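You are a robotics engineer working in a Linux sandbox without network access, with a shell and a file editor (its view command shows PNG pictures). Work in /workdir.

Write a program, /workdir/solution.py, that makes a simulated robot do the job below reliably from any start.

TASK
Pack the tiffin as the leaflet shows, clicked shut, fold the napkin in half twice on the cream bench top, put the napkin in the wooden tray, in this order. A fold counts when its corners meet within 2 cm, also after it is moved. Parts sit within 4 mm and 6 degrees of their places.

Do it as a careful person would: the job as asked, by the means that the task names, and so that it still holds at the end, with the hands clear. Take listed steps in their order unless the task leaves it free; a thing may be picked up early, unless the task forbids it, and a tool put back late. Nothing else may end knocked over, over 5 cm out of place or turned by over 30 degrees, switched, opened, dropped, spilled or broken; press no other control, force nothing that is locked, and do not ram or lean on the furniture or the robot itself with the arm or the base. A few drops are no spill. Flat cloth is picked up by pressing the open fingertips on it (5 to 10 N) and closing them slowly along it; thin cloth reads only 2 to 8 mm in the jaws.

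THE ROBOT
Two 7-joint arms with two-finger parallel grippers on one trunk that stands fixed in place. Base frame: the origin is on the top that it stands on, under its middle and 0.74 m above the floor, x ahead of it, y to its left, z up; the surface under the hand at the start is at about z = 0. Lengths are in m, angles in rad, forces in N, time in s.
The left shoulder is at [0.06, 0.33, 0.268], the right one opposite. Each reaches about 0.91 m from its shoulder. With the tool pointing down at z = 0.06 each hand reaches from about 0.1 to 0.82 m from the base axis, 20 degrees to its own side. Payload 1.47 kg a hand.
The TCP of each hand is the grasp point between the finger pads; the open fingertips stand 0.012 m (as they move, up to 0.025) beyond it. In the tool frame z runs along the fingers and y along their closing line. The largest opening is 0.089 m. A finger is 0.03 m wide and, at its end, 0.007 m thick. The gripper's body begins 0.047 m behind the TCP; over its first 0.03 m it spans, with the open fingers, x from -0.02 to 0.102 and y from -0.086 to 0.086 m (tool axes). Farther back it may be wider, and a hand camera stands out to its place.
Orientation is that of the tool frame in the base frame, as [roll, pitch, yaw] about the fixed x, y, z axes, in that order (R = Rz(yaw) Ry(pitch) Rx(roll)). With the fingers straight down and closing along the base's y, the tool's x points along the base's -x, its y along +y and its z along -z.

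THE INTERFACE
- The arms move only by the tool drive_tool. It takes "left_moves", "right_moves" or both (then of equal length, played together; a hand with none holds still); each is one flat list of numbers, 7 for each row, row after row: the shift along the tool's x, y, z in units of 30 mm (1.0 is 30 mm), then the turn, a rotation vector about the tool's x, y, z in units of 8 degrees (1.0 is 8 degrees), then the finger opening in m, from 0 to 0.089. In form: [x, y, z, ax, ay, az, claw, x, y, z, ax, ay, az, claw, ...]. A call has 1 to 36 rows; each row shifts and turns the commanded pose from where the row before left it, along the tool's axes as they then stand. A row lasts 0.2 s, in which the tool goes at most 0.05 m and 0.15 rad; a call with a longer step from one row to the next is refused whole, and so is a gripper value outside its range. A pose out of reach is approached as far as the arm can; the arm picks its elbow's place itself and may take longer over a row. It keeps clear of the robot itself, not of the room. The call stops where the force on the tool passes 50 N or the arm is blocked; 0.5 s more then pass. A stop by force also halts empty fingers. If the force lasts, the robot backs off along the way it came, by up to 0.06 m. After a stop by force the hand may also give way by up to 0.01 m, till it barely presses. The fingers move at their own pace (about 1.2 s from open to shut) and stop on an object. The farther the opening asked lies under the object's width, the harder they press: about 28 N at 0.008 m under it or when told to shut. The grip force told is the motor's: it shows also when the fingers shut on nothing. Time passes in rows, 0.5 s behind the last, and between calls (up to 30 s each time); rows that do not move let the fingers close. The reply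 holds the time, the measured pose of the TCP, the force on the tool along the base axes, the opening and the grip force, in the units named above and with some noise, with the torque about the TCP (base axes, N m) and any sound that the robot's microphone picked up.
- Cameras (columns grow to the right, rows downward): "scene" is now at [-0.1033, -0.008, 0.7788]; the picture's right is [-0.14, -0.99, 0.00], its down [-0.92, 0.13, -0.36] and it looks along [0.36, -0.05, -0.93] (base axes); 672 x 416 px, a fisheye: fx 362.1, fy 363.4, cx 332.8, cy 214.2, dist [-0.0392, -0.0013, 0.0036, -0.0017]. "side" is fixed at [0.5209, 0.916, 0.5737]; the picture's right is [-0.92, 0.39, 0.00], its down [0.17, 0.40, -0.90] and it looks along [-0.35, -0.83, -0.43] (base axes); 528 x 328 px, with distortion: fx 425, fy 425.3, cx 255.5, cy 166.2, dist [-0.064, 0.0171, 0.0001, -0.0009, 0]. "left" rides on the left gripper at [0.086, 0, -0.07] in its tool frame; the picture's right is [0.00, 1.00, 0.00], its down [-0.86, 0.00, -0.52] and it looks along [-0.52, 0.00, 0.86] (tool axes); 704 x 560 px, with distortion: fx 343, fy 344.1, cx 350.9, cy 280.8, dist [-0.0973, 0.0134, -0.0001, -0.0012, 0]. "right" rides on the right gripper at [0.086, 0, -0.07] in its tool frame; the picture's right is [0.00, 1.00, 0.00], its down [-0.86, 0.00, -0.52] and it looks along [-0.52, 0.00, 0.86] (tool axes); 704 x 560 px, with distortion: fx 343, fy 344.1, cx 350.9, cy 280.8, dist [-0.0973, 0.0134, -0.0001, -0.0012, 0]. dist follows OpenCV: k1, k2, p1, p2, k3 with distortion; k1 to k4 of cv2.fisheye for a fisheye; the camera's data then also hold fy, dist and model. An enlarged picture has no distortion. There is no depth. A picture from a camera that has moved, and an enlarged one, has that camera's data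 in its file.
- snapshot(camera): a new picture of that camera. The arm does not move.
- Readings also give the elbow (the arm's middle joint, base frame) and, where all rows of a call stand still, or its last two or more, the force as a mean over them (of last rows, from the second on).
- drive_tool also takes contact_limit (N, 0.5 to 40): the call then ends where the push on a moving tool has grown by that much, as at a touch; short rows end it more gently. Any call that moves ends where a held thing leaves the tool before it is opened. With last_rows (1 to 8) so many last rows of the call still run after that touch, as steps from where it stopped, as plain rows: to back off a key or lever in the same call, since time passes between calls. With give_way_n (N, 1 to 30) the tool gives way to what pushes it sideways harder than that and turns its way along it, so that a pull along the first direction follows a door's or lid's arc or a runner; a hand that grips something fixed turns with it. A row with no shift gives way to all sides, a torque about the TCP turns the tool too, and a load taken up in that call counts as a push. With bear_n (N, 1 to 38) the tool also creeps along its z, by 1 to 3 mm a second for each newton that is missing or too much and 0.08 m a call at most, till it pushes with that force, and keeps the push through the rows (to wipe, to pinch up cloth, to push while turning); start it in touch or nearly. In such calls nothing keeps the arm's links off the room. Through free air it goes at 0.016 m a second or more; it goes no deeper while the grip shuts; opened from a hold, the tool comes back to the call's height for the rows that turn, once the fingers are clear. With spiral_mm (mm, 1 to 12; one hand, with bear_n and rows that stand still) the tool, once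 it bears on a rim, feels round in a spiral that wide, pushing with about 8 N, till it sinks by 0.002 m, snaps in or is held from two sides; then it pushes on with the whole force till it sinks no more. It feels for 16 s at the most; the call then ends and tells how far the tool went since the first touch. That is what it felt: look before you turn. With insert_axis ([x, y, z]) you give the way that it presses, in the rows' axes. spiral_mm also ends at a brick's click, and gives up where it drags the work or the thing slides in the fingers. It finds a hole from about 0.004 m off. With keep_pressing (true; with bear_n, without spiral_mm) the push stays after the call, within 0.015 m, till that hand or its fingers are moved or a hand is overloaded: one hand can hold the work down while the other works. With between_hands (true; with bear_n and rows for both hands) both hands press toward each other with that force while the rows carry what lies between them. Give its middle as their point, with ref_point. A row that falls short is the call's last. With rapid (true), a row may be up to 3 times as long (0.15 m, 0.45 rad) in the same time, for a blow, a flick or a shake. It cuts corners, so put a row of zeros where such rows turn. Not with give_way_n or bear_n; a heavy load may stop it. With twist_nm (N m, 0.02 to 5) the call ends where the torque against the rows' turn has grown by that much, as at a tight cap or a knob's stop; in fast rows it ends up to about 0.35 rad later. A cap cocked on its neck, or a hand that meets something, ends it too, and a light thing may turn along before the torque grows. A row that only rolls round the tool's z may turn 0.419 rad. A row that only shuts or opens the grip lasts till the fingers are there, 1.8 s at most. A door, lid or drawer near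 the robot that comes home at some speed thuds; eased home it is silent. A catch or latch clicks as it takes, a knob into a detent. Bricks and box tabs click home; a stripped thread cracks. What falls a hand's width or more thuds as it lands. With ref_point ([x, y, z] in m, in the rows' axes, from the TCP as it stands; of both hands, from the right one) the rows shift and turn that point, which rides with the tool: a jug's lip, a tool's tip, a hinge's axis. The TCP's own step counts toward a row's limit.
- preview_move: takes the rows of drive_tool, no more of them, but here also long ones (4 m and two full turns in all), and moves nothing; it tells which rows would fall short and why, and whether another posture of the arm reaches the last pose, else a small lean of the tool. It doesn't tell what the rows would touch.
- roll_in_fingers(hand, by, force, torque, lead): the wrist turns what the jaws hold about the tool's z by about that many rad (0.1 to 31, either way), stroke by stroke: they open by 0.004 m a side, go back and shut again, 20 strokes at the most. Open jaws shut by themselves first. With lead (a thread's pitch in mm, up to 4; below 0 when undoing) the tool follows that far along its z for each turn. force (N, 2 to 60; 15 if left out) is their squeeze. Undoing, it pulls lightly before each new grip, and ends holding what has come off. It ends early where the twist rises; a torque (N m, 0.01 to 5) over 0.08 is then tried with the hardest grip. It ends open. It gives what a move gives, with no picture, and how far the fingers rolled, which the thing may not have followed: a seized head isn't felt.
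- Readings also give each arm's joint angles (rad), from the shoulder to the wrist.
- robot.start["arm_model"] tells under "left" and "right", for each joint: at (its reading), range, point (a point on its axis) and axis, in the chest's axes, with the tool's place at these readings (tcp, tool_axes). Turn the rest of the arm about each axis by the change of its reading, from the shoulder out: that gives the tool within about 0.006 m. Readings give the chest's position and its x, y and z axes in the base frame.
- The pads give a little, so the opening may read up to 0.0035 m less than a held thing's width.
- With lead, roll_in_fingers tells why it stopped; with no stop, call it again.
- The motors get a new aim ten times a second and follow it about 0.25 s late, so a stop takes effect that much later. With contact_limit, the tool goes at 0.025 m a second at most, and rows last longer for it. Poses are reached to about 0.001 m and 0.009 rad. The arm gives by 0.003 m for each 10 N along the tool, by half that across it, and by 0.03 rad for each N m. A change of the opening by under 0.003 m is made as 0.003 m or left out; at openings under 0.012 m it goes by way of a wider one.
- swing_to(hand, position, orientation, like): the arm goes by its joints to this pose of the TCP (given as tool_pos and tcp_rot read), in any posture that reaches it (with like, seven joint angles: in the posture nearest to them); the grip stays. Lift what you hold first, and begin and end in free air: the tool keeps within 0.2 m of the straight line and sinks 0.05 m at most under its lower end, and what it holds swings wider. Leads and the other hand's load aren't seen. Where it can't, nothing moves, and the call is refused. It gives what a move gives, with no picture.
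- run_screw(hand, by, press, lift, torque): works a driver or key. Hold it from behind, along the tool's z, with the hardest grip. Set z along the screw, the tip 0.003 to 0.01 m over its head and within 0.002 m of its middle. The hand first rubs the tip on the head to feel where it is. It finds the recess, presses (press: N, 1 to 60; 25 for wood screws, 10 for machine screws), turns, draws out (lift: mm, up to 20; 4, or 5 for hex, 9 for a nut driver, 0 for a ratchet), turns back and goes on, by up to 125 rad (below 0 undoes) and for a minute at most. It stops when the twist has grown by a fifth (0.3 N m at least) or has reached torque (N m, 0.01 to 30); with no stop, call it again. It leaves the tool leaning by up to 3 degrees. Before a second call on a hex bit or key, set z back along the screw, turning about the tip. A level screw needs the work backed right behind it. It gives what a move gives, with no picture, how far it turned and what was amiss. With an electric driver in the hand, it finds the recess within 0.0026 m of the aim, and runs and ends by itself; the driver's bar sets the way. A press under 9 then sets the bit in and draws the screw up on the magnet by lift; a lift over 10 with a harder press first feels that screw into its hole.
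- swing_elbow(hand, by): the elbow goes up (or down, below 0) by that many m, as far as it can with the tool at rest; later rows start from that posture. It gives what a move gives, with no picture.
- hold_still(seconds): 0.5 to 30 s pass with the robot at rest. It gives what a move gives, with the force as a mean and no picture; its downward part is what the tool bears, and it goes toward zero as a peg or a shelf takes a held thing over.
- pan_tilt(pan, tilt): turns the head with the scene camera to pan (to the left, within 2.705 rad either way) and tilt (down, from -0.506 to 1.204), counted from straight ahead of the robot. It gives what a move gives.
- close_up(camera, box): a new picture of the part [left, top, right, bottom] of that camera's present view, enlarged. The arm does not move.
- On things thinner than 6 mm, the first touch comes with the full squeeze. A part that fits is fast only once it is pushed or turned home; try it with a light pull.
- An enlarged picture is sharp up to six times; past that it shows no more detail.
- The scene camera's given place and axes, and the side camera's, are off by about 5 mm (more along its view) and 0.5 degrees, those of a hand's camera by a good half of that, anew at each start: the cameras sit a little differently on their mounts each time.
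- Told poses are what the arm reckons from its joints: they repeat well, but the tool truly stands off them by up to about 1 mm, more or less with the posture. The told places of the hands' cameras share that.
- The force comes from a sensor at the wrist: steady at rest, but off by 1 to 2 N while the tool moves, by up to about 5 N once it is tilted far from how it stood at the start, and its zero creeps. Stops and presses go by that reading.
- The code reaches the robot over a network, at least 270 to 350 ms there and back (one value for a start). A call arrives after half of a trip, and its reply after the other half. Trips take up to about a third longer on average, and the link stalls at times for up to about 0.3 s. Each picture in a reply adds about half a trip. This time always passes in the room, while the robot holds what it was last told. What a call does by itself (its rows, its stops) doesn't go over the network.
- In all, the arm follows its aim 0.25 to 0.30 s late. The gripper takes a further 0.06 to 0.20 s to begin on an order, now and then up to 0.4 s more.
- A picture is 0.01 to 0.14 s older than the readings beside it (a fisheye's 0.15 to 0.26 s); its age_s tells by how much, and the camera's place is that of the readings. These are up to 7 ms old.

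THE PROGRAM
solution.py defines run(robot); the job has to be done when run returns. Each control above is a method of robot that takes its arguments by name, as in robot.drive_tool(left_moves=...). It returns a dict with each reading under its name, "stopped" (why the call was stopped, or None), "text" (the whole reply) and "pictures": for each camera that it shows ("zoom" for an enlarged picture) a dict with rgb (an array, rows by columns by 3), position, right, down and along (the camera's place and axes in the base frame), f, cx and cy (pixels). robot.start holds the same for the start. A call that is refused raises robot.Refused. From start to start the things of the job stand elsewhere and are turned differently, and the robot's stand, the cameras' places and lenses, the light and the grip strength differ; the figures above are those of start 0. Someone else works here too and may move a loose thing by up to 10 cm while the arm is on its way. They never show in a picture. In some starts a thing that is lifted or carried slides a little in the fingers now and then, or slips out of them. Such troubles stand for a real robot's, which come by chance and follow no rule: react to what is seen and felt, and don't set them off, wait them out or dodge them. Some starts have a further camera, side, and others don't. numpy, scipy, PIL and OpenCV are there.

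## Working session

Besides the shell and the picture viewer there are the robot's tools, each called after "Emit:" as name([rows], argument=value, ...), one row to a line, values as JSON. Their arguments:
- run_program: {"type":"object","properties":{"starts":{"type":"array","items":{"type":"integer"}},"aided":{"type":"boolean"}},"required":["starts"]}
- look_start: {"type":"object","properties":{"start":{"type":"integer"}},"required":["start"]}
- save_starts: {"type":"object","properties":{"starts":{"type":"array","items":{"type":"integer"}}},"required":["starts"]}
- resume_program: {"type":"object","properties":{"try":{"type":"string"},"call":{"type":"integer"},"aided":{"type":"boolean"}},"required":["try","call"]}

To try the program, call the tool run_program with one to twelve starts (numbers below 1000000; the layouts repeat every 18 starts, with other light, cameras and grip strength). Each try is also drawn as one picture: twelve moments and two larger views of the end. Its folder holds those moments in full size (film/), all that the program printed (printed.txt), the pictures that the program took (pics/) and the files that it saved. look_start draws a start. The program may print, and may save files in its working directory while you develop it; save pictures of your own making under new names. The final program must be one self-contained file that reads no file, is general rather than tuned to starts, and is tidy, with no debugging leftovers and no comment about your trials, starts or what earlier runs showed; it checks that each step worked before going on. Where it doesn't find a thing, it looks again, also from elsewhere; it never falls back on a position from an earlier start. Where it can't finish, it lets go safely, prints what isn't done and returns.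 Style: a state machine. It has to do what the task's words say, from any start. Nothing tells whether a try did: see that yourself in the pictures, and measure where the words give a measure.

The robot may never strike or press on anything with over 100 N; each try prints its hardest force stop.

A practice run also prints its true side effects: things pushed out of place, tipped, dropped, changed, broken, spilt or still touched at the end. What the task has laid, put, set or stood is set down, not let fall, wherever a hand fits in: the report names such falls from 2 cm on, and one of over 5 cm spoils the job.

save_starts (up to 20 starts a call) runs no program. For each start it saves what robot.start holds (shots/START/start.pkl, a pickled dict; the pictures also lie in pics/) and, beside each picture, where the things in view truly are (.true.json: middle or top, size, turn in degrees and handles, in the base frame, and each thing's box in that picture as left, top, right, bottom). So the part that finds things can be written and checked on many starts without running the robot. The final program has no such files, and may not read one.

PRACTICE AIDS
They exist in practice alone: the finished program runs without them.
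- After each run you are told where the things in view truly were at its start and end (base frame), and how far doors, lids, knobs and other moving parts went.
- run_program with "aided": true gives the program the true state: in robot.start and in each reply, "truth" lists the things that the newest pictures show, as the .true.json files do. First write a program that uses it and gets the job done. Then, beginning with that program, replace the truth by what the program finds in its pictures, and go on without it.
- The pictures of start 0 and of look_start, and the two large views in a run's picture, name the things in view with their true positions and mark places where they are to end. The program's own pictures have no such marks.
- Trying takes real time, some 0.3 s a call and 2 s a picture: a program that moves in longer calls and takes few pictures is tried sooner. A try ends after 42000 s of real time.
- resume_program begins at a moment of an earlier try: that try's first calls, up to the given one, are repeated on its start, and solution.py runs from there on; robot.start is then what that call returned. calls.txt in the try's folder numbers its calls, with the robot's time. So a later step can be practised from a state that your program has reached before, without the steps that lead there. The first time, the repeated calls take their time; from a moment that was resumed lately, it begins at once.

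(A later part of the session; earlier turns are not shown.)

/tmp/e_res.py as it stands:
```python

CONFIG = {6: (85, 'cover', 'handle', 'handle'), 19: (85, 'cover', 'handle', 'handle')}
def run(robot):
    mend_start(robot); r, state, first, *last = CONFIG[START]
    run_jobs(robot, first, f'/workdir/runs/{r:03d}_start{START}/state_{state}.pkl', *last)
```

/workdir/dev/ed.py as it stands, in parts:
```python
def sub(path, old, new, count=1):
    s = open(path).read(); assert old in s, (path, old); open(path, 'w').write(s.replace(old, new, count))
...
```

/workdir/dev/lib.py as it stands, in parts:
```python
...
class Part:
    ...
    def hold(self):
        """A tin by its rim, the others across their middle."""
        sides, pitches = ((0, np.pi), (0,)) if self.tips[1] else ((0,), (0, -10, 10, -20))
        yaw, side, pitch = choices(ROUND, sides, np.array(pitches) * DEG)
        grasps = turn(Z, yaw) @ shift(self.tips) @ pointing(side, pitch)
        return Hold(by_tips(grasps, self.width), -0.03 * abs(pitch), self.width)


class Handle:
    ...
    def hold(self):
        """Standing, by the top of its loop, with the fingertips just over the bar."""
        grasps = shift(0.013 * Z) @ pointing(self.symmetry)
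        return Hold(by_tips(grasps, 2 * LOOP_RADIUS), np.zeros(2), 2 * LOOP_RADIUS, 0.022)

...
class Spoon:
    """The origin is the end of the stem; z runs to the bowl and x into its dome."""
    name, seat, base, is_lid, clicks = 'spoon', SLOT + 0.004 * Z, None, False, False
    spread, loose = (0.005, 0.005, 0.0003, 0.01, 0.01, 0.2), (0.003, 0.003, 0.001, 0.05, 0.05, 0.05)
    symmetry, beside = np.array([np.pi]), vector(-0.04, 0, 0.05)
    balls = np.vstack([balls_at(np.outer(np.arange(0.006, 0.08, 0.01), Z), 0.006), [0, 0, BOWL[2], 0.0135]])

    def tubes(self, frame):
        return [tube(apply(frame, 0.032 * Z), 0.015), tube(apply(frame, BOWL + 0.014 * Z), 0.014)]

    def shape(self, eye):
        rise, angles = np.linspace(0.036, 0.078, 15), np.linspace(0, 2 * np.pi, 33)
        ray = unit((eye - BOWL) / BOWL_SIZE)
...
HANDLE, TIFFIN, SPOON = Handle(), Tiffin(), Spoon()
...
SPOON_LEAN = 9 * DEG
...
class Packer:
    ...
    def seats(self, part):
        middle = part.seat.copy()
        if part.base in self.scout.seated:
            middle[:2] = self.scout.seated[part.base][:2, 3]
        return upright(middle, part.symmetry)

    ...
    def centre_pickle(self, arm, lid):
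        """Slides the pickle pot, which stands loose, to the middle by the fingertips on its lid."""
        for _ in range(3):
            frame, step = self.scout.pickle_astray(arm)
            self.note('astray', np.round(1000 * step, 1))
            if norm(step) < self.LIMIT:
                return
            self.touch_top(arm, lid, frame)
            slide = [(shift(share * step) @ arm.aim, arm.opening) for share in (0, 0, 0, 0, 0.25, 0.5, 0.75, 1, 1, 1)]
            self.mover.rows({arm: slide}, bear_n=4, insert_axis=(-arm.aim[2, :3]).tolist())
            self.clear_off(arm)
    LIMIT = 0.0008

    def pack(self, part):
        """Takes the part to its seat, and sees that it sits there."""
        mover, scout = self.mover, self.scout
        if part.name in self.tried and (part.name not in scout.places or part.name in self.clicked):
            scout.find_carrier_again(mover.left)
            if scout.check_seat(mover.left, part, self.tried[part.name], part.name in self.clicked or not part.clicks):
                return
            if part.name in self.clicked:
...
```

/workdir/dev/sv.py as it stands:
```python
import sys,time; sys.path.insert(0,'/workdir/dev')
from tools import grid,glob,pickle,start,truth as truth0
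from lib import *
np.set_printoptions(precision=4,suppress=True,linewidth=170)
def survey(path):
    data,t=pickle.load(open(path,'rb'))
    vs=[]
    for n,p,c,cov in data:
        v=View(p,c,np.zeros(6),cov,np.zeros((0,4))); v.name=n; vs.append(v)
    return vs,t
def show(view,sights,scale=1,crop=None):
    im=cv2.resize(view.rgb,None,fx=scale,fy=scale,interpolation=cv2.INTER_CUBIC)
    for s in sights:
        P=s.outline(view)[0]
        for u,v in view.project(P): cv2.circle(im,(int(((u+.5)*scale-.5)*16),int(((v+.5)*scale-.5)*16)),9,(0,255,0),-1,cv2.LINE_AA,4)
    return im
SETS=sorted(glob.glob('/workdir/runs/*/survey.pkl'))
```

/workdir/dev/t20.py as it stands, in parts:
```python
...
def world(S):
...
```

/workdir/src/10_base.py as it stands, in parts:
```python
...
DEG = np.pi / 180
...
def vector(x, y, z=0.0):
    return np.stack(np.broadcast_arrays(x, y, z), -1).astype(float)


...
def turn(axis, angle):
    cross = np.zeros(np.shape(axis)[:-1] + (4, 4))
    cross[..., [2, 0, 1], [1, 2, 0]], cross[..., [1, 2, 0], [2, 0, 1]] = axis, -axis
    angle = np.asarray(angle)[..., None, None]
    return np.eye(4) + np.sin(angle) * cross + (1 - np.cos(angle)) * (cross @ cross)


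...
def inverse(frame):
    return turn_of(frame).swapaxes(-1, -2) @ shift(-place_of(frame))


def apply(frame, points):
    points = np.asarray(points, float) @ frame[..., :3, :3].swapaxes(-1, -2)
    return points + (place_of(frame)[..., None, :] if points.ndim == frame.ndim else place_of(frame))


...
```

```bash
cd /workdir; cat dev/x_common.py dev/x_pack.py dev/e_pack.py dev/res.sh dev/build.sh dev/ed.py dev/t20.py dev/t32.py dev/fake.py
```

```text
import os
np.set_printoptions(precision=3, suppress=True, linewidth=200)
class Spy:
    def __init__(self, m, robot):
        self.t = {t['name']: t for t in robot.start.get('truth', [])}; self.m = m; call = m.call; self.n = 0
        def spy(control, **kw):
            try: r = call(control, **kw)
            except Setback as why: print('REFUSED', str(why)[:250], file=open('log.txt', 'a')); raise
            self.n += 1
            for t in r.get('truth', []): self.t[t['name']] = t
            if 'time_s' in r: self.time = r['time_s']
            self.text = r['text']
            return r
        m.call = spy
    def corners(self, cam='scene'):
        self.m.call('snapshot', camera=cam); return np.array(self.t['napkin']['own_corners'])
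def spread(c): return norm(c[:, None] - c).max()
def mm(x): return np.round(np.array(x) * 1000).astype(int).tolist()
START = int(os.getcwd().split('start')[-1]) if 'start' in os.getcwd() else 0
def room_from_truth(room, t, packed=True):
    k = t['tiffin carrier']; C = upright([*k['centre'][:2], 0], k['yaw']*DEG) @ shift([-0.011, 0.022, 0])
    f = lambda x, y: tuple(apply(C, [x, y, 0])[:2])
    T = lambda x, y, r, z: tube((*f(x, y), z), r)
    room.tubes['carrier'] = [T(0, 0, 0.058, 0.008), T(0, -0.0785, 0.023, 0.012), T(0.0744, 0, 0.013, 0.037), T(0.0507, 0, 0.007, 0.155), T(-0.0507, 0, 0.007, 0.155)]
    room.tubes['tiffin'] = [T(0, 0, 0.06, 0.185), T(0, -0.0785, 0.023, 0.045), T(0.0744, 0, 0.015, 0.125)]
    k = t['napkin tray']; room.tray = upright([*k['top'][:2], 0], k['yaw']*DEG)
    k = t.get('yellow chopping board', {'centre': [0.35, 0.475] if t.get('tiffin spoon', {'centre': [1]})['centre'][0] > 0.18 else [0.3, 0.525], 'yaw': -90}); room.board = upright([*k['centre'][:2], 0], (k['yaw']+90)*DEG)
    k = t['leaflet']; room.leaflet = upright([*k['centre'][:2], 0], (k['yaw']+90)*DEG) @ shift([-0.0965, 0, 0])
    room.right = min(-0.44, room.tray[1, 3] - 0.18); room.front = t['cream bench top']['top'][0] + 0.38
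    return C
def why(m, arm, goals, width, ignore=(), partner=NOBODY):
    goals = in_pieces([goals], 0.1, 0.6)[0]; out = []
    for swing in (0, 1, -1):
        joints = arm.seeds(goals[0][None], swing)
        for n, g in enumerate(goals):
            joints, ok = arm.solve(g[None], joints)
            if not ok[0]: out.append(f'ik@{n}/{len(goals)} {np.round(joints[0], 1)}'); break
            column, upper, fore, _, hand = arm.balls(joints[0], width); links = np.vstack([upper, fore])
            terms = dict(hand=m.room.gap(hand, ignore), links=m.room.gap(links) - 0.01, self=ball_gap(hand, np.vstack([column, upper, MAST])) - 0.012, mast=ball_gap(links, MAST) - 0.015, fore=ball_gap(fore, column) + 0.01, partner=ball_gap(np.vstack([links, hand]), partner) - 0.016)
            k = min(terms, key=terms.get)
            if terms[k] < 0: out.append(f'{k}{mm(terms[k])}@{n}/{len(goals)}'); break
        else: return 'ok'
    return ','.join(out)
def setup(robot):
    m = Mover(robot); s = Spy(m, robot); e = Eyes(m); f = Folder(m, e)
    room_from_truth(m.room, s.t)
    def note(*a):
        c = s.corners() if a[0] in ('back', 'over', 'done', 'done2', 'hung', 'done3') else None
        if c is not None:
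            c = apply(inverse(f.sheet), c)
            if a[0] in ('hung', 'done3'): c = c - c.mean(0)
        print(*a, *([] if c is None else [str(mm(c)).replace(' ', '')]), *([mm(spread(c))] if a[0] in ('done2', 'done3') else []), end='\n' if a[0] in ('done', 'done2', 'done3') else '; ')
        return c
    f.note = note
    return m, s, e, f

import pickle, traceback, time
def setup2(robot):
    m = Mover(robot); s = Spy(m, robot); e = Eyes(m); k = Scout(m, e); p = Packer(m, e, k)
    log = open('log.txt', 'a')
    def true_carrier():
        t = s.t['tiffin carrier']; return upright([*t['centre'][:2], t['foot_top_z'][0]], t['yaw'] * DEG) @ shift([-0.011, 0.022, 0])
    def note(tag, *a, text=False):
        a = list(a)
        try:
            if tag in ('find', 'confirm', 'seat'):
                part, frame = a[:2]; t = s.t[{'cover': 'steel cover', 'handle': 'carrying handle', 'spoon': 'tiffin spoon', 'carrier': 'carrying handle'}.get(part.name, part.name)]
                if frame is not None:
                    own = {'handle': 0.0185 * Z, 'carrier': 0.0185 * Z, 'spoon': (0.005, 0, 0.053)}.get(part.name) if part.name in ('handle', 'spoon', 'carrier') else part.height / 2 * Z
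                    frame = mm(apply(frame, own) - t['centre'])
                a[:2] = part.name, frame
                if tag == 'seat': a += ['true', mm(apply(inverse(true_carrier()), t['centre']) - part.seat), t['tilt']]
            if tag == 'check': d = inverse(true_carrier()) @ a[0]; a[0] = (mm(place_of(d)[:2]), round(float(yaw_of(d) / DEG), 1))
        except KeyError: a = [x.name if hasattr(x, 'name') else mm(place_of(x)) if getattr(x, 'shape', 0) == (4, 4) else x for x in a]
        print(f'{getattr(s, "time", 0):.0f}', tag, *a, *([s.text[:300].replace('\n', '|')] if text else []), file=log, flush=True)
    k.note = p.note = m.note = note
    return m, s, e, k, p, note
def attempt(m, p, note, name, job, tries=3):
    for i in range(tries):
        try:
            m.heard = ''; job(i); return True
        except Setback as why:
            note('SETBACK', name, why, m.heard, *([[np.round(a.joints, 2).tolist() for a in m.arms]] if 'way' in str(why) else [])); print('SETBACK', name, str(why)[:60])
            try:
                for arm in m.arms:
                    if len(arm.load) or arm.width < 0.08: p.let_go(arm)
                    if arm.pose[2, 3] < 0.2: m.lift(arm, 0.1)
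            except Setback as why: note('recover', why)
    return False
def pack_jobs(m, k, p):
    jobs = [('survey', k.survey), ('carrier', lambda i: k.find_carrier_again(m.left)), ('left', lambda i: k.calibrate(m.left, (-120, 0, 120))), ('right', lambda i: k.calibrate(m.right, (-150, -30, 90))), ('find spoon', lambda i: k.find_spoon()), ('search', lambda i: k.search(PARTS[-2::-1]))]
    return jobs + [(part.name, lambda i, part=part: p.pack(part)) for part in PARTS[:-1]] + [('park', lambda i: p.park()), ('spoon', lambda i: p.pack(SPOON))]
def run_jobs(robot, first='survey', state=None, last=None):
    m, s, e, k, p, note = setup2(robot)
    try:
        if state: restore(m, e, k, state); e.look('left'); e.look('right')
        pass
        jobs = pack_jobs(m, k, p); names = [n for n, _ in jobs]
        for name, job in jobs[names.index(first):names.index(last) + 1 if last else None]:
            if not attempt(m, p, note, name, job, 2 if name in ('handle', 'spoon') else 3): break
            note('DONE', name, 'call', s.n); save(m, e, k, p, name.replace(' ', '_'))
    except Exception: print(traceback.format_exc()[-500:])
def save(m, e, k, p, tag):
    pickle.dump(dict(room=m.room.__dict__, mounts=e.mounts, whites=e.whites, carrier=k.carrier, places=k.places, seated=k.seated), open(f'state_{tag}.pkl', 'wb'))
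def restore(m, e, k, path):
    d = pickle.load(open(path, 'rb')); m.room.__dict__.update(d['room']); e.mounts, e.whites = d['mounts'], d['whites']; k.carrier, k.places, k.seated = d['carrier'], d['places'], d['seated']
def mend_start(robot):
    import glob, json
    if 'arm_model' in robot.start and 'left' in robot.start.get('pictures', {}): return
    st = dict(pickle.load(open(f'/workdir/shots/{START % 18}/start.pkl', 'rb'))); st.update({k: v for k, v in robot.start.items() if k not in ('pictures', 'truth')})
    st['truth'] = robot.start.get('truth', []); robot.start = st

def run(robot): run_jobs(robot)
#!/bin/bash
# res.sh 'START: (run, state, first job, last job)', ...
cd /workdir; cat > /tmp/e_res.py <<F

CONFIG = {$1}
def run(robot):
    mend_start(robot); r, state, first, *last = CONFIG[START]
    run_jobs(robot, first, f'/workdir/runs/{r:03d}_start{START}/state_{state}.pkl', *last)
F
dev/build.sh dev/x_common.py dev/x_pack.py $2 /tmp/e_res.py; python3 -c "import solution"
#!/bin/bash
cd /workdir; cat src/*.py > dev/lib.py; cat dev/lib.py "$@" > solution.py; python3 -m py_compile solution.py
def sub(path, old, new, count=1):
    s = open(path).read(); assert old in s, (path, old); open(path, 'w').write(s.replace(old, new, count))
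def cut(path, a, b, new):
    s = open(path).read(); i = s.index(a); j = s.index(b, i) if b else len(s); open(path, 'w').write(s[:i] + new + s[j:])
B, V, H, M, EY, F, T, G, S, P, N = ('/workdir/src/' + n + '.py' for n in '10_base 20_see 25_shapes 30_move 35_eyes 40_find 42_things 45_gingham 50_scout 55_pack 60_napkin'.split())
# offline: plan every part in every layout from the truth
from sv import *
import os,time
exec(open('/workdir/dev/x_common.py').read())
import lib; lib.mm = mm
class R:
    Refused=Exception
    def __init__(s,S): s.start=start(S)
def world(S):
    m=Mover(R(S)); t=truth0(S); C=room_from_truth(m.room,t); del m.room.tubes['tiffin']; m.room.front=apply(m.room.leaflet,0.15*X)[0]+0.02
    k=Scout(m,None); p=Packer(m,None,k); k.record_carrier(C); m.rest=lambda a:None
    for part in PARTS:
        q=t.get({'cover':'steel cover','handle':'carrying handle','spoon':'tiffin spoon'}.get(part.name,part.name))
        if q is None: print('[no',part.name,']',end=''); continue
        if part is HANDLE: f=upright([*q['centre'][:2],0],q['yaw']*DEG)@LYING@shift(-0.0185*Z); f[2,3]=q['centre'][2]+0.003
        elif part is SPOON: f=upright([*q['centre'][:2],0.013],(q['yaw']+90)*DEG)@shift(-0.005*X)
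        else: f=shift([*q['centre'][:2],0.009])
        k.record(part,f)
    return m,k,p,t

if __name__=='__main__':
  for S in map(int,sys.argv[1:]):
    m,k,p,t=world(S); print(S,end=' ')
    def show(errand,plan=None):
        if errand.part is HANDLE and not errand.level: after=errand.goals[0] if len(errand.goals)==1 else m.room.board@shift((0.05,-0.05,BOARD_TOP)); r=show1(errand,plan); k.record(HANDLE,after); print(*([mm(after[:2,3]),round(yaw_of(after)/DEG)] if len(errand.goals)==1 else []),end=" "); return r
        return show1(errand,plan)
    def show1(errand,plan=None):
        plan=plan or p.plan(errand); part=errand.part
        if not plan: print(f'{part.name}:FAIL',end=' '); return errand.goals[0]
        arm,g,post=plan; a=k.places[part.name]@g
        print(f'{part.name[:2]}:{arm.name[0]}{yaw_of(a)/DEG:.0f}'+(f'/{np.arccos(-a[2,2])/DEG:.0f}' if a[2,2]>-0.999 else '')+'F'*int(abs(post[4])>1.6),end=' ')
        return errand.goals[len(errand.goals)//2*(len(errand.goals)>30)]
    p.set_down=show; k.search=lambda parts,first=None: None; p.note=lambda *a: None
    for part in PARTS:
        for _ in range(3):
            if part is HANDLE and k.places["handle"][2,2]<0.9: p.stand_handle()
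        if part is SPOON:
            t0=time.time(); p.note=lambda *a: print(*a,end=' '); p.park(); print(f'({time.time()-t0:.0f}s)',end=' '); k.places.pop('carrier')
        if part in (HANDLE,SPOON) or os.environ.get('ALL'): show(p.errand(part))
        k.forget(part); k.seated[part.name]=shift(part.seat); k.record_carrier(k.carrier)
    print(flush=True)
from t20 import *
m,k,p,t=world(9); p.note=print
for part in PARTS[:-1]: k.forget(part); k.seated[part.name]=shift(part.seat)
start=k.carrier; print(yaw_of(k.places['spoon'])/DEG, yaw_of(start)/DEG)
for yaw in (180,150,-30):
    site=m.room.board@upright(vector(0.07,0.04,BOARD_TOP),yaw*DEG); k.record_carrier(site); a=p.plan(p.errand(SPOON),0.002); a0=p.plan(p.errand(SPOON))
    k.record_carrier(start); k.record(TIFFIN,start@k.seated['handle']); b=p.plan(Errand(TIFFIN, TIFFIN.hold(), site[None] @ k.seated['handle'], height=POST_SHOULDER + 0.03))
    print(yaw,a is not None,a0 is not None,b is not None)
site=m.room.board@upright(vector(0.07,0.04,BOARD_TOP),np.pi); k.record_carrier(site); k.forget(TIFFIN); k.record_carrier(site); k.forget(SPOON)
seat=site@p.seats(SPOON)[0]; h=SPOON.hold()
for g in h.grasps[:3]:
  for lean in (0,9,-9):
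    T=lambda z: seat@shift(z*Z)@turn(X,lean*DEG)@g
    print(round(np.arccos(-T(0)[2,2])/DEG), [round(1000*float(m.room.gap(moved_balls(T(z),hand_balls(0.004)))),1) for z in (0,0.02,0.031,0.036,0.044,0.05)])
# kinematic stand-in for the robot: python3 fake.py START [RUN] runs ../solution.py's run() without physics
import sys, pickle, glob, json, os, time, numpy as np
from scipy.spatial.transform import Rotation
S = int(sys.argv[1]); os.makedirs(f'/tmp/fk/{int(sys.argv[2]) if len(sys.argv) > 2 else 0:03d}_start{S}', exist_ok=True)
os.chdir(f'/tmp/fk/{int(sys.argv[2]) if len(sys.argv) > 2 else 0:03d}_start{S}')
G = {}; exec(compile(open('/workdir/solution.py').read(), 'solution.py', 'exec'), G)
class Fake:
    class Refused(Exception): pass
    def __init__(self, edits={}):
        self.start = pickle.load(open(f'/workdir/shots/{S % 18}/start.pkl', 'rb')); self.pics = self.start['pictures']; t = {}
        for f in glob.glob(f'/workdir/shots/{S % 18}/pics/*.true.json'):
            for k in json.load(open(f))['things']: t[k['name']] = k
        for n, d in edits.items(): t[n].update(d)
        self.start['truth'] = self.truth = list(t.values()); self.arms = {n: G['Arm'](n, self.start) for n in ('left', 'right')}; self.t = 0; self.n = 0
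    def reply(self, stopped=None, pics={}):
        r = dict(stopped=stopped, text='', pictures=pics, time_s=self.t, truth=self.truth); self.n += 1
        for n, a in self.arms.items():
            r.update({n + '_tool_pos': a.aim[:3, 3].tolist(), n + '_tcp_rot': Rotation.from_matrix(a.aim[:3, :3]).as_euler('xyz').tolist(), n + '_joint angles': a.joints.tolist(), n + '_force': [0, 0, 0], n + '_torque': [0, 0, 0], n + '_grip_width': max(a.opening, 0.002)})
        return r
    def drive_tool(self, **k):
        for n, a in self.arms.items():
            for row in np.reshape(k.get(n + '_moves', []), (-1, 7)):
                if np.linalg.norm(row[:3]) * 0.03 > 0.05 or np.linalg.norm(row[3:6]) * 8 * np.pi / 180 > 0.15 or not 0 <= row[6] <= 0.089: raise self.Refused(f'row {row}')
                a.aim = a.aim @ G['shift'](row[:3] * 0.03) @ G['spin'](row[3:6] * 8 * np.pi / 180); a.opening = row[6]
                j, ok = a.solve(a.aim[None], a.joints[None]); a.joints = j[0]; self.t += 0.2
                if not ok[0]: print('[fake: IK miss]', n, end=' ')
        return self.reply('force on the tool changed' if 'contact_limit' in k else None)
    def swing_to(self, hand, position, orientation, like):
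        a = self.arms[hand]; a.aim = G['pose'](position, Rotation.from_euler('xyz', orientation).as_matrix()); a.joints = np.array(like); self.t += 3
        return self.reply()
    def snapshot(self, camera): return self.reply(pics={camera: self.pics[camera]})
    def close_up(self, camera, box): return self.reply(pics={'zoom': self.pics[camera]})
    def __getattr__(self, name): return lambda **k: self.reply()
rb = Fake(eval(sys.argv[3]) if len(sys.argv) > 3 else {}); t0 = time.time(); G['run'](rb); print(f'\n[fake: {rb.n} calls, {rb.t:.0f} s robot, {time.time() - t0:.0f} s cpu]')
```

```bash
cd /workdir; PYTHONPATH=dev python3 - <<'E'
from ed import *
sub(T,"vector(-0.04, 0, 0.05)","vector(-0.04, 0, 0.044)")
sub(P,"    LIMIT = 0.0008\n","")
sub(P,"self.LIMIT","0.0016")
E
dev/build.sh; cd dev; cat > t33.py <<'E'
from t20 import *
m,k,p,t=world(9); p.note=print
seat=p.seats(SPOON)[0]; h=SPOON.hold()
for g in h.grasps:
    held=inverse(g)
    lean=np.sign((seat @ inverse(held))[:3, 2] @ seat[:3, 1]) * -SPOON_LEAN
    T=seat@turn(X,lean)@g; T0=seat@g
    # lowest corner of the stem's end
    c=[apply(seat@turn(X,lean),(0,y,0)) for y in (-0.0065,0.0065)]
    print(round(np.arccos(-T0[2,2])/DEG), round(np.arccos(-T[2,2])/DEG), np.sign(lean), 'corner z (-y,+y)', [round(1000*(a[2]-seat[2,3]),1) for a in c])
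E
python3 t33.py
```

```text
55 46 -1.0 corner z (-y,+y) [np.float64(1.0), np.float64(-1.0)]
45 36 -1.0 corner z (-y,+y) [np.float64(1.0), np.float64(-1.0)]
65 56 -1.0 corner z (-y,+y) [np.float64(1.0), np.float64(-1.0)]
55 46 1.0 corner z (-y,+y) [np.float64(-1.0), np.float64(1.0)]
45 36 1.0 corner z (-y,+y) [np.float64(-1.0), np.float64(1.0)]
65 56 1.0 corner z (-y,+y) [np.float64(-1.0), np.float64(1.0)]
```

```bash
cd /workdir; PYTHONPATH=dev python3 - <<'E'
from ed import *
sub(P,"seat[:3, 1]) * -SPOON_LEAN","seat[:3, 1]) * SPOON_LEAN")
E
dev/build.sh; cd dev; (time python3 t20.py 0 1 2 3 4 5 6 7 8 > /tmp/a.txt 2>&1 &  python3 t20.py 9 10 11 12 13 14 15 16 17 > /tmp/b.txt 2>&1; wait); cat /tmp/a.txt /tmp/b.txt | cut -c1-250
```

```text
0 ha:l152/9F  ha:l0 site [422, 215, 9] -180 ca:l-47 (0s) sp:l90/65 
1 ha:l38/9F  ha:l-2 site [416, 310, 9] 178 ca:l89 (0s) sp:l-92/55 
2 ha:l-20/9 [400, 425] 90 ha:l0/9  ha:l0 site [420, 515, 9] -180 ca:l-31 (0s) sp:l-90/55 
3 ha:l176/9F  ha:l0 site [420, 515, 9] -180 ca:l-71 (0s) sp:l-90/55 
4 ha:l-26/17 [402, 225] 90 ha:l0/9  ha:l0 site [422, 315, 9] -180 ca:l-125 (0s) sp:l-90/55 
5 ha:l-37/9 [400, 425] 90 ha:l0/9  ha:l0 site [420, 515, 9] -180 ca:l76 (0s) sp:l-94/55 
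6 ha:l-78/9 [394, 124] 90 ha:l0/9  ha:l0 site [414, 214, 9] -180 ca:l-65 (0s) sp:l90/65 
7 ha:l-61/9F [400, 425] 90 ha:l0/9  ha:l0 site [420, 515, 9] -180 ca:l-6 (0s) sp:l-90/55 
8 ha:l-39/31 [400, 425] 90 ha:l0/9  ha:l0 site [420, 515, 9] -180 ca:l-3 (0s) sp:l-88/55 
9 ha:l145/15F  ha:l0 site [420, 515, 9] -180 ca:l-26 (0s) sp:l-92/55 
10 ha:l33/17F [402, 225] 91 ha:l1/9  ha:l1 site [420, 315, 9] -179 ca:l-10 (0s) sp:l-89/55 
11 ha:l23/17 [402, 225] 90 ha:l0/9  ha:l0 site [422, 315, 9] -180 ca:l-7 (0s) sp:l-90/55 
12 ha:l-178/46 [402, 225] 90 ha:l0/9  ha:l0 site [422, 315, 9] -180 ca:l0 (0s) sp:l-90/55 
13 ha:l68/17 [400, 425] 90 ha:l0/9  ha:l0 site [420, 515, 9] -180 ca:l0 (0s) sp:l-90/55 
14 ha:l161/15  ha:l0 site [420, 515, 9] -180 ca:l84 (0s) sp:l-90/55 
15 ha:l-72/31 [400, 425] 90 ha:l0/9  ha:l0 site [420, 515, 9] -180 ca:l69 (0s) sp:l-90/55 
16 ha:l-106/17 [400, 425] 90 ha:l0/9  ha:l0 site [420, 515, 9] -180 ca:l-24 (0s) sp:l-90/55 
17 ha:l-44/9F [350, 475] 90 ha:l0/9  ha:l0 site [370, 565, 9] -180 ca:l78 (0s) sp:l-90/55 
real	0m14.691s
user	0m14.288s
sys	0m0.308s
```

```bash
cd /workdir; dev/res.sh "4: (85, 'cover', 'handle'), 6: (85, 'cover', 'handle'), 17: (85, 'cover', 'handle'), 19: (85, 'cover', 'handle'), 15: (85, 'handle', 'park')"
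```

```text
(no output)
```

Emit:
run_program(starts=[4,6,15,17,26,1], aided=true)

```text
start 4: the program ran to its end; ended at 81 s after 46 calls; force stops 0; side effects: none; picture: runs/088_start4/film.png
truly, at the start (base frame, m): tiffin carrier middle [0.328, 0.012, 0.077], turned 55.0 degrees; yellow tin middle [0.467, 0.335, 0.029], turned -90.0 degrees; green tin middle [0.467, 0.215, 0.029], turned -90.0 degrees; red tin middle [0.35, 0.335, 0.029], turned -90.0 degrees; pickle pot middle [0.26, 0.372, 0.022], turned -90.0 degrees; steel cover middle [0.35, 0.215, 0.022], turned -90.0 degrees; tiffin spoon middle [0.209, 0.37, 0.066], turned -90.0 degrees; salt pot middle [0.26, 0.308, 0.027], turned -90.0 degrees; pickle lid middle [0.26, 0.245, 0.016], turned 90.0 degrees; carrying handle middle [0.113, 0.197, 0.007], turned -28.0 degrees; salt lid middle [0.26, 0.177, 0.016], turned 90.0 degrees; napkin middle [0.356, -0.179, 0.015], its own corners [[0.338, -0.231, 0.001], [0.256, -0.178, 0.03], [0.315, -0.034, 0.006], [0.496, -0.2, 0.0]], 40% lying open; cream bench top top [0.332, -0.075, 0.0], turned 90.0 degrees; napkin tray top [0.312, -0.454, 0.005], turned -92.0 degrees; leaflet middle [0.592, -0.15, 0.133], turned -95.0 degrees; yellow chopping board middle [0.352, 0.275, 0.023], turned -90.0 degrees
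truly, at the end (base frame, m): tiffin carrier middle [0.328, 0.012, 0.077], turned 55.0 degrees; yellow tin middle [0.468, 0.335, 0.029], turned -90.0 degrees; green tin middle [0.475, 0.216, 0.029], turned -91.0 degrees; red tin middle [0.35, 0.335, 0.029], turned -90.0 degrees; pickle pot middle [0.26, 0.372, 0.022], turned -90.0 degrees; steel cover middle [0.35, 0.215, 0.022], turned -90.0 degrees; tiffin spoon middle [0.209, 0.37, 0.066], turned -90.0 degrees; salt pot middle [0.26, 0.308, 0.027], turned -90.0 degrees; pickle lid middle [0.26, 0.245, 0.016], turned 90.0 degrees; carrying handle middle [0.419, 0.224, 0.03], turned 94.0 degrees; salt lid middle [0.26, 0.177, 0.016], turned 90.0 degrees; napkin middle [0.356, -0.179, 0.015], its own corners [[0.338, -0.231, 0.001], [0.256, -0.178, 0.03], [0.315, -0.034, 0.006], [0.496, -0.2, 0.0]], 40% lying open; cream bench top top [0.332, -0.075, 0.0], turned 90.0 degrees; napkin tray top [0.312, -0.454, 0.005], turned -92.0 degrees; yellow chopping board middle [0.352, 0.275, 0.023], turned -90.0 degrees; yellow t-shirt middle [0.63, 0.379, 0.032], its own corners (two of the hem, then the upper outer ends) [[0.551, 0.375, 0.001], [0.623, 0.383, 0.001], [0.679, 0.281, 0.001], [0.575, 0.456, 0.001]], the middle of its top edge [0.714, 0.356, 0.005], 21% lying open
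SETBACK handle the fingers met something on the way to the handle
SETBACK handle the fingers met something on the way to the handle

start 6: the program ran to its end; ended at 31 s after 22 calls; force stops 0; side effects: none; picture: runs/088_start6/film.png
truly, at the start (base frame, m): tiffin carrier middle [0.325, -0.078, 0.077], turned 115.0 degrees; yellow tin middle [0.459, 0.233, 0.029], turned -90.0 degrees; green tin middle [0.458, 0.113, 0.029], turned -90.0 degrees; red tin middle [0.342, 0.266, 0.029], turned 176.0 degrees; pickle pot middle [0.252, 0.271, 0.022], turned -90.0 degrees; steel cover middle [0.341, 0.114, 0.022], turned -90.0 degrees; tiffin spoon middle [0.201, 0.27, 0.066], turned -90.0 degrees; salt pot middle [0.224, 0.213, 0.027], turned 171.0 degrees; pickle lid middle [0.252, 0.144, 0.016], turned 90.0 degrees; carrying handle middle [0.146, 0.168, 0.007], turned 102.0 degrees; salt lid middle [0.251, 0.076, 0.016], turned 90.0 degrees; napkin middle [0.355, -0.281, 0.014], its own corners [[0.338, -0.331, 0.001], [0.257, -0.277, 0.03], [0.315, -0.147, 0.022], [0.478, -0.305, 0.001]], 39% lying open; cream bench top top [0.332, -0.175, 0.0], turned 90.0 degrees; napkin tray top [0.26, -0.611, 0.005], turned -93.0 degrees; yellow chopping board middle [0.344, 0.174, 0.023], turned -90.0 degrees; leaflet middle [0.577, -0.263, 0.133], turned -92.0 degrees
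truly, at the end (base frame, m): tiffin carrier middle [0.325, -0.078, 0.077], turned 115.0 degrees; yellow tin middle [0.459, 0.233, 0.029], turned -90.0 degrees; green tin middle [0.458, 0.113, 0.029], turned -90.0 degrees; red tin middle [0.342, 0.266, 0.029], turned 176.0 degrees; pickle pot middle [0.252, 0.271, 0.022], turned -90.0 degrees; steel cover middle [0.341, 0.114, 0.022], turned -90.0 degrees; tiffin spoon middle [0.202, 0.27, 0.066], turned -90.0 degrees; salt pot middle [0.224, 0.213, 0.027], turned 171.0 degrees; pickle lid middle [0.252, 0.144, 0.016], turned 90.0 degrees; carrying handle middle [0.146, 0.168, 0.007], turned 102.0 degrees; salt lid middle [0.251, 0.076, 0.016], turned 90.0 degrees; napkin middle [0.355, -0.281, 0.014], its own corners [[0.338, -0.331, 0.001], [0.257, -0.277, 0.03], [0.315, -0.147, 0.022], [0.478, -0.305, 0.001]], 39% lying open; cream bench top top [0.332, -0.175, 0.0], turned 90.0 degrees; napkin tray top [0.26, -0.611, 0.005], turned -93.0 degrees; yellow chopping board middle [0.344, 0.174, 0.023], turned -90.0 degrees
SETBACK handle the fingers met something on the way to the handle
SETBACK handle the fingers met something on the way to the handle

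start 15: the program ran to its end; ended at 31 s after 20 calls; force stops 0; side effects: none; picture: runs/088_start15/film.png
truly, at the start (base frame, m): tiffin carrier middle [0.364, 0.229, 0.077], turned 69.0 degrees; yellow tin middle [0.467, 0.535, 0.029], turned -90.0 degrees; green tin middle [0.467, 0.415, 0.029], turned -90.0 degrees; red tin middle [0.35, 0.535, 0.029], turned -90.0 degrees; pickle pot middle [0.26, 0.572, 0.022], turned -90.0 degrees; steel cover middle [0.35, 0.415, 0.022], turned -90.0 degrees; tiffin spoon middle [0.209, 0.57, 0.066], turned -90.0 degrees; salt pot middle [0.26, 0.508, 0.027], turned -90.0 degrees; pickle lid middle [0.247, 0.419, 0.016], turned 20.0 degrees; carrying handle middle [0.141, 0.475, 0.007], turned 103.0 degrees; salt lid middle [0.224, 0.358, 0.016], turned 88.0 degrees; napkin middle [0.356, 0.02, 0.014], its own corners [[0.338, -0.031, 0.001], [0.256, 0.02, 0.026], [0.322, 0.168, 0.001], [0.48, -0.002, 0.001]], 40% lying open; cream bench top top [0.332, 0.125, 0.0], turned 90.0 degrees; napkin tray top [0.313, -0.199, 0.005], turned -80.0 degrees; leaflet middle [0.58, 0.026, 0.133], turned -91.0 degrees; red tape gun middle [0.241, 0.939, 0.029], turned 10.0 degrees
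truly, at the end (base frame, m): tiffin carrier middle [0.364, 0.229, 0.077], turned 69.0 degrees; yellow tin middle [0.467, 0.535, 0.029], turned -90.0 degrees; green tin middle [0.467, 0.415, 0.029], turned -90.0 degrees; red tin middle [0.35, 0.535, 0.029], turned -90.0 degrees; pickle pot middle [0.26, 0.572, 0.022], turned -90.0 degrees; steel cover middle [0.35, 0.415, 0.022], turned -90.0 degrees; tiffin spoon middle [0.209, 0.57, 0.066], turned -90.0 degrees; salt pot middle [0.26, 0.508, 0.027], turned -90.0 degrees; pickle lid middle [0.247, 0.419, 0.016], turned 20.0 degrees; carrying handle middle [0.141, 0.475, 0.007], turned 103.0 degrees; salt lid middle [0.224, 0.358, 0.016], turned 88.0 degrees; napkin middle [0.356, 0.02, 0.014], its own corners [[0.338, -0.031, 0.001], [0.256, 0.02, 0.026], [0.322, 0.168, 0.001], [0.48, -0.002, 0.001]], 40% lying open; cream bench top top [0.332, 0.125, 0.0], turned 90.0 degrees; napkin tray top [0.313, -0.199, 0.005], turned -80.0 degrees; leaflet middle [0.58, 0.026, 0.133], turned -91.0 degrees; yellow chopping board middle [0.352, 0.475, 0.023], turned -90.0 degrees
SETBACK park the carrier is no longer where it was
SETBACK park the carrier is no longer where it was
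SETBACK park the carrier is no longer where it was

start 17: the program ran to its end; ended at 72 s after 44 calls; force stops 0; side effects: none; picture: runs/088_start17/film.png
truly, at the start (base frame, m): tiffin carrier middle [0.309, 0.25, 0.077], turned -102.0 degrees; yellow tin middle [0.417, 0.585, 0.029], turned -90.0 degrees; green tin middle [0.417, 0.465, 0.029], turned -90.0 degrees; red tin middle [0.307, 0.613, 0.029], turned 103.0 degrees; pickle pot middle [0.21, 0.622, 0.022], turned -90.0 degrees; steel cover middle [0.307, 0.505, 0.022], turned -91.0 degrees; tiffin spoon middle [0.159, 0.62, 0.066], turned -90.0 degrees; salt pot middle [0.206, 0.509, 0.027], turned -4.0 degrees; pickle lid middle [0.295, 0.403, 0.016], turned 152.0 degrees; carrying handle middle [0.098, 0.454, 0.012], turned -44.0 degrees; salt lid middle [0.21, 0.427, 0.016], turned 90.0 degrees; napkin middle [0.306, 0.07, 0.015], its own corners [[0.288, 0.019, 0.001], [0.206, 0.072, 0.03], [0.262, 0.203, 0.031], [0.458, 0.036, 0.003]], 39% lying open; cream bench top top [0.282, 0.175, 0.0], turned 90.0 degrees; napkin tray top [0.264, -0.183, 0.005], turned -85.0 degrees; leaflet middle [0.555, 0.062, 0.133], turned -91.0 degrees; wooden tray middle [0.264, -0.183, 0.011], turned -85.0 degrees
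truly, at the end (base frame, m): tiffin carrier middle [0.309, 0.25, 0.077], turned -102.0 degrees; yellow tin middle [0.417, 0.585, 0.029], turned -90.0 degrees; green tin middle [0.417, 0.465, 0.029], turned -90.0 degrees; red tin middle [0.307, 0.613, 0.029], turned 103.0 degrees; pickle pot middle [0.21, 0.622, 0.022], turned -90.0 degrees; steel cover middle [0.307, 0.505, 0.022], turned -91.0 degrees; tiffin spoon middle [0.159, 0.62, 0.066], turned -90.0 degrees; salt pot middle [0.206, 0.509, 0.027], turned -4.0 degrees; pickle lid middle [0.295, 0.403, 0.016], turned 152.0 degrees; carrying handle middle [0.305, 0.889, 0.007], turned -19.0 degrees; salt lid middle [0.21, 0.427, 0.016], turned 90.0 degrees; napkin middle [0.306, 0.07, 0.015], its own corners [[0.288, 0.019, 0.001], [0.206, 0.072, 0.03], [0.262, 0.203, 0.031], [0.458, 0.036, 0.003]], 39% lying open; cream bench top top [0.282, 0.175, 0.0], turned 90.0 degrees; napkin tray top [0.264, -0.183, 0.005], turned -85.0 degrees; wooden tray middle [0.264, -0.183, 0.011], turned -85.0 degrees; leaflet middle [0.555, 0.062, 0.133], turned -91.0 degrees
SETBACK handle there is no clear way for the arm
SETBACK handle the handle is no longer where it was

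start 26: the program crashed; ended at 0 s after 0 calls; force stops 0; side effects: none; picture: runs/088_start26/film.png
truly, at the start (base frame, m): tiffin carrier middle [0.311, 0.247, 0.077], turned 177.0 degrees; yellow tin middle [0.456, 0.579, 0.029], turned -6.0 degrees; green tin middle [0.466, 0.393, 0.029], turned -22.0 degrees; red tin middle [0.337, 0.558, 0.029], turned -2.0 degrees; pickle pot middle [0.25, 0.57, 0.022], turned -88.0 degrees; steel cover middle [0.346, 0.416, 0.022], turned -88.0 degrees; tiffin spoon middle [0.199, 0.566, 0.066], turned -88.0 degrees; salt pot middle [0.253, 0.506, 0.027], turned -88.0 degrees; pickle lid middle [0.255, 0.443, 0.016], turned 92.0 degrees; carrying handle middle [0.112, 0.441, 0.007], turned -34.0 degrees; salt lid middle [0.257, 0.375, 0.016], turned 92.0 degrees; napkin middle [0.355, 0.021, 0.014], its own corners [[0.338, -0.031, 0.001], [0.256, 0.022, 0.03], [0.315, 0.167, 0.001], [0.493, 0.004, 0.0]], 40% lying open; cream bench top top [0.332, 0.125, 0.0], turned 90.0 degrees; napkin tray top [0.315, -0.224, 0.005], turned -90.0 degrees; leaflet middle [0.579, 0.043, 0.133], turned -85.0 degrees; wooden tray middle [0.315, -0.224, 0.011], turned -90.0 degrees
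truly, at the end (base frame, m): tiffin carrier middle [0.311, 0.247, 0.077], turned 177.0 degrees; yellow tin middle [0.456, 0.579, 0.029], turned -6.0 degrees; green tin middle [0.466, 0.393, 0.029], turned -22.0 degrees; red tin middle [0.337, 0.558, 0.029], turned -2.0 degrees; pickle pot middle [0.25, 0.57, 0.022], turned -88.0 degrees; steel cover middle [0.346, 0.416, 0.022], turned -88.0 degrees; tiffin spoon middle [0.199, 0.566, 0.066], turned -88.0 degrees; salt pot middle [0.253, 0.506, 0.027], turned -88.0 degrees; pickle lid middle [0.255, 0.443, 0.016], turned 92.0 degrees; carrying handle middle [0.112, 0.441, 0.007], turned -34.0 degrees; salt lid middle [0.257, 0.375, 0.016], turned 92.0 degrees; napkin middle [0.355, 0.021, 0.014], its own corners [[0.338, -0.031, 0.001], [0.256, 0.022, 0.03], [0.315, 0.167, 0.001], [0.493, 0.004, 0.0]], 40% lying open; cream bench top top [0.332, 0.125, 0.0], turned 90.0 degrees; napkin tray top [0.315, -0.224, 0.005], turned -90.0 degrees; leaflet middle [0.579, 0.043, 0.133], turned -85.0 degrees; wooden tray middle [0.315, -0.224, 0.011], turned -90.0 degrees
Traceback (most recent call last):
  File "solution.py", line 2296, in run
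    mend_start(robot); r, state, first, *last = CONFIG[START]
                                                ~~~~~~^^^^^^^
KeyError: 26

start 1: the program crashed; ended at 0 s after 0 calls; force stops 0; side effects: none; picture: runs/088_start1/film.png
truly, at the start (base frame, m): tiffin carrier middle [0.271, 0.029, 0.077], turned -91.0 degrees; yellow tin middle [0.462, 0.327, 0.029], turned -92.0 degrees; green tin middle [0.457, 0.207, 0.029], turned -92.0 degrees; red tin middle [0.345, 0.332, 0.029], turned -92.0 degrees; pickle pot middle [0.257, 0.372, 0.022], turned -92.0 degrees; steel cover middle [0.336, 0.185, 0.022], turned 90.0 degrees; tiffin spoon middle [0.206, 0.372, 0.066], turned -92.0 degrees; salt pot middle [0.254, 0.308, 0.027], turned -92.0 degrees; pickle lid middle [0.251, 0.245, 0.016], turned 88.0 degrees; carrying handle middle [0.156, 0.197, 0.014], turned 128.0 degrees; salt lid middle [0.249, 0.177, 0.016], turned 88.0 degrees; napkin middle [0.356, -0.18, 0.014], its own corners [[0.338, -0.231, 0.001], [0.256, -0.178, 0.03], [0.315, -0.033, 0.001], [0.505, -0.216, 0.003]], 41% lying open; cream bench top top [0.332, -0.075, 0.0], turned 90.0 degrees; napkin tray top [0.317, -0.454, 0.005], turned -84.0 degrees; leaflet middle [0.603, -0.175, 0.133], turned -87.0 degrees; yellow chopping board middle [0.345, 0.272, 0.023], turned -92.0 degrees
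truly, at the end (base frame, m): tiffin carrier middle [0.271, 0.029, 0.077], turned -91.0 degrees; yellow tin middle [0.462, 0.327, 0.029], turned -92.0 degrees; green tin middle [0.457, 0.207, 0.029], turned -92.0 degrees; red tin middle [0.345, 0.332, 0.029], turned -92.0 degrees; pickle pot middle [0.257, 0.372, 0.022], turned -92.0 degrees; steel cover middle [0.336, 0.185, 0.022], turned 90.0 degrees; tiffin spoon middle [0.206, 0.372, 0.066], turned -92.0 degrees; salt pot middle [0.254, 0.308, 0.027], turned -92.0 degrees; pickle lid middle [0.251, 0.245, 0.016], turned 88.0 degrees; carrying handle middle [0.156, 0.197, 0.014], turned 128.0 degrees; salt lid middle [0.249, 0.177, 0.016], turned 88.0 degrees; napkin middle [0.356, -0.18, 0.014], its own corners [[0.338, -0.231, 0.001], [0.256, -0.178, 0.03], [0.315, -0.033, 0.001], [0.505, -0.216, 0.003]], 41% lying open; cream bench top top [0.332, -0.075, 0.0], turned 90.0 degrees; napkin tray top [0.317, -0.454, 0.005], turned -84.0 degrees; leaflet middle [0.603, -0.175, 0.133], turned -87.0 degrees; yellow chopping board middle [0.345, 0.272, 0.023], turned -92.0 degrees
Traceback (most recent call last):
  File "solution.py", line 2296, in run
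    mend_start(robot); r, state, first, *last = CONFIG[START]
                                                ~~~~~~^^^^^^^
KeyError: 1
```

```bash
cd /workdir; cut -c1-220 runs/088_start17/log.txt | head -30; echo; cut -c1-200 runs/088_start6/log.txt | head
```

```text
0 plan left -48 [-2.2  0.1 -0.1  2.6 -2.7 -0.9 -0.3]
17 confirm handle [1, 2, 0] (0.93, 1.0)
18 confirm handle [1, 1, 0] (0.95, 1.0)
25 grip 0.0121 [-1.2  0.6  1.8] [-0.3 -0.3  0.1]
28 carry False False
REFUSED swing_to was refused: it found no way there; nothing moved
REFUSED swing_to was refused: it found no way there; nothing moved
REFUSED swing_to was refused: it found no way there; nothing moved
REFUSED swing_to was refused: it found no way there; nothing moved
REFUSED swing_to was refused: it found no way there; nothing moved
REFUSED swing_to was refused: it found no way there; nothing moved
35 SETBACK handle there is no clear way for the arm  [[-1.53, -0.3, 0.12, 2.3, -2.42, -0.72, 1.18], [-0.08, -0.6, 0.02, 1.81, 0.04, 1.41, -0.04]]
51 find handle None (0.22, 0.87)
55 find handle None (0.4, 1.0)
59 find handle [-74, -977, -1] (0.51, 1.0)
59 plan left 15 [ 1.2  0.4 -0.   1.9  0.2  1.2  1.3]
66 confirm handle None (0.09, 0.91)
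66 SETBACK handle the handle is no longer where it was 

0 plan left 11 [ 0.8 -0.1 -0.1  2.6 -2.9 -0.7 -2.4]
13 confirm handle [-2, -1, 0] (0.92, 1.0)
15 confirm handle [-1, -1, 0] (0.93, 1.0)
19 met [0, 1, -7] [0.2 0.3 0.7] [0, 12, 28]
19 SETBACK handle the fingers met something on the way to the handle  [[0.71, 0.12, 0.03, 2.67, -2.87, -0.46, -2.46], [-0.56, -0.63, 0.26, 1.78, 0.31, 1.47, -0.26]]
21 plan left 11 [ 0.8 -0.1 -0.1  2.6 -3.  -0.7 -2.3]
23 confirm handle [-1, -1, 0] (0.92, 1.0)
25 confirm handle [-1, -1, 0] (0.92, 1.0)
29 met [0, 0, -6] [0.6 0.1 0.2] [0, 12, 28]
29 SETBACK handle the fingers met something on the way to the handle  [[0.69, 0.12, 0.04, 2.67, -2.85, -0.46, -2.49], [-0.56, -0.63, 0.26, 1.78, 0.31, 1.47, -0.26]]
```

Emit:
resume_program(try="085_start4", call=260, aided=true)

```text
start 4: the program ran to its end; ended at 685 s after 83 calls; force stops 0; side effects: none; picture: runs/089_start4/film.png
truly, at the start (base frame, m): tiffin carrier middle [0.328, 0.012, 0.077], turned 55.0 degrees; yellow tin middle [0.467, 0.335, 0.029], turned -90.0 degrees; green tin middle [0.467, 0.215, 0.029], turned -90.0 degrees; red tin middle [0.35, 0.335, 0.029], turned -90.0 degrees; pickle pot middle [0.26, 0.372, 0.022], turned -90.0 degrees; steel cover middle [0.35, 0.215, 0.022], turned -90.0 degrees; tiffin spoon middle [0.209, 0.37, 0.066], turned -90.0 degrees; salt pot middle [0.26, 0.308, 0.027], turned -90.0 degrees; pickle lid middle [0.26, 0.245, 0.016], turned 90.0 degrees; carrying handle middle [0.113, 0.197, 0.007], turned -28.0 degrees; salt lid middle [0.26, 0.177, 0.016], turned 90.0 degrees; napkin middle [0.356, -0.179, 0.015], its own corners [[0.338, -0.231, 0.001], [0.256, -0.178, 0.03], [0.315, -0.034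, 0.006], [0.496, -0.2, 0.0]], 40% lying open; cream bench top top [0.332, -0.075, 0.0], turned 90.0 degrees; napkin tray top [0.312, -0.454, 0.005], turned -92.0 degrees; leaflet middle [0.592, -0.15, 0.133], turned -95.0 degrees; yellow chopping board middle [0.352, 0.275, 0.023], turned -90.0 degrees
truly, at the end (base frame, m): tiffin carrier middle [0.328, 0.012, 0.077], turned 55.0 degrees; yellow tin middle [0.304, 0.016, 0.025], turned -95.0 degrees; green tin middle [0.304, 0.016, 0.061], turned -95.0 degrees; red tin middle [0.305, 0.016, 0.097], turned -94.0 degrees; pickle pot middle [0.304, 0.016, 0.094], turned -80.0 degrees; steel cover middle [0.303, 0.015, 0.126], turned -95.0 degrees; tiffin spoon middle [0.209, 0.37, 0.066], turned -90.0 degrees; salt pot middle [0.369, -0.028, 0.022], turned -95.0 degrees; pickle lid middle [0.304, 0.016, 0.103], turned 25.0 degrees; carrying handle middle [0.304, 0.016, 0.164], turned 56.0 degrees; salt lid middle [0.369, -0.028, 0.037], turned 86.0 degrees; napkin middle [0.356, -0.177, 0.014], its own corners [[0.338, -0.231, 0.001], [0.256, -0.179, 0.029], [0.32, -0.028, 0.006], [0.496, -0.2, 0.0]], 40% lying open; cream bench top top [0.332, -0.075, 0.0], turned 90.0 degrees; napkin tray top [0.312, -0.454, 0.005], turned -92.0 degrees
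SETBACK park the hands find no way to move the tiffin
SETBACK park the hands find no way to move the tiffin
SETBACK park the hands find no way to move the tiffin
```

Emit:
resume_program(try="085_start17", call=284, aided=true)

```text
start 17: the program ran to its end; ended at 732 s after 123 calls; force stops 0; side effects: none; picture: runs/090_start17/film.png
truly, at the start (base frame, m): tiffin carrier middle [0.309, 0.25, 0.077], turned -102.0 degrees; yellow tin middle [0.417, 0.585, 0.029], turned -90.0 degrees; green tin middle [0.417, 0.465, 0.029], turned -90.0 degrees; red tin middle [0.307, 0.613, 0.029], turned 103.0 degrees; pickle pot middle [0.21, 0.622, 0.022], turned -90.0 degrees; steel cover middle [0.307, 0.505, 0.022], turned -91.0 degrees; tiffin spoon middle [0.159, 0.62, 0.066], turned -90.0 degrees; salt pot middle [0.206, 0.509, 0.027], turned -4.0 degrees; pickle lid middle [0.295, 0.403, 0.016], turned 152.0 degrees; carrying handle middle [0.098, 0.454, 0.012], turned -44.0 degrees; salt lid middle [0.21, 0.427, 0.016], turned 90.0 degrees; napkin middle [0.306, 0.07, 0.015], its own corners [[0.288, 0.019, 0.001], [0.206, 0.072, 0.03], [0.262, 0.203, 0.031], [0.458, 0.036, 0.003]], 39% lying open; cream bench top top [0.282, 0.175, 0.0], turned 90.0 degrees; napkin tray top [0.264, -0.183, 0.005], turned -85.0 degrees; leaflet middle [0.555, 0.062, 0.133], turned -91.0 degrees; wooden tray middle [0.264, -0.183, 0.011], turned -85.0 degrees
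truly, at the end (base frame, m): tiffin carrier middle [0.369, 0.579, 0.086], turned -180.0 degrees; yellow tin middle [0.38, 0.556, 0.034], turned -166.0 degrees; green tin middle [0.38, 0.556, 0.07], turned -165.0 degrees; red tin middle [0.379, 0.557, 0.106], turned 29.0 degrees; pickle pot middle [0.379, 0.556, 0.103], turned -166.0 degrees; steel cover middle [0.379, 0.557, 0.135], turned -166.0 degrees; tiffin spoon middle [0.31, 0.559, 0.066], turned -90.0 degrees; salt pot middle [0.379, 0.634, 0.031], turned -124.0 degrees; pickle lid middle [0.379, 0.556, 0.112], turned 77.0 degrees; carrying handle middle [0.38, 0.557, 0.173], turned 180.0 degrees; salt lid middle [0.379, 0.634, 0.046], turned -30.0 degrees; napkin middle [0.306, 0.07, 0.014], its own corners [[0.288, 0.019, 0.001], [0.206, 0.072, 0.03], [0.262, 0.215, 0.001], [0.458, 0.036, 0.003]], 42% lying open; cream bench top top [0.282, 0.175, 0.0], turned 90.0 degrees; napkin tray top [0.264, -0.183, 0.005], turned -85.0 degrees; yellow chopping board middle [0.302, 0.525, 0.023], turned -90.0 degrees; yellow t-shirt middle [0.58, 0.63, 0.032], its own corners (two of the hem, then the upper outer ends) [[0.501, 0.625, 0.001], [0.573, 0.633, 0.001], [0.629, 0.531, 0.001], [0.525, 0.706, 0.001]], the middle of its top edge [0.664, 0.607, 0.005], 21% lying open
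SETBACK handle there is no clear way for the arm
```

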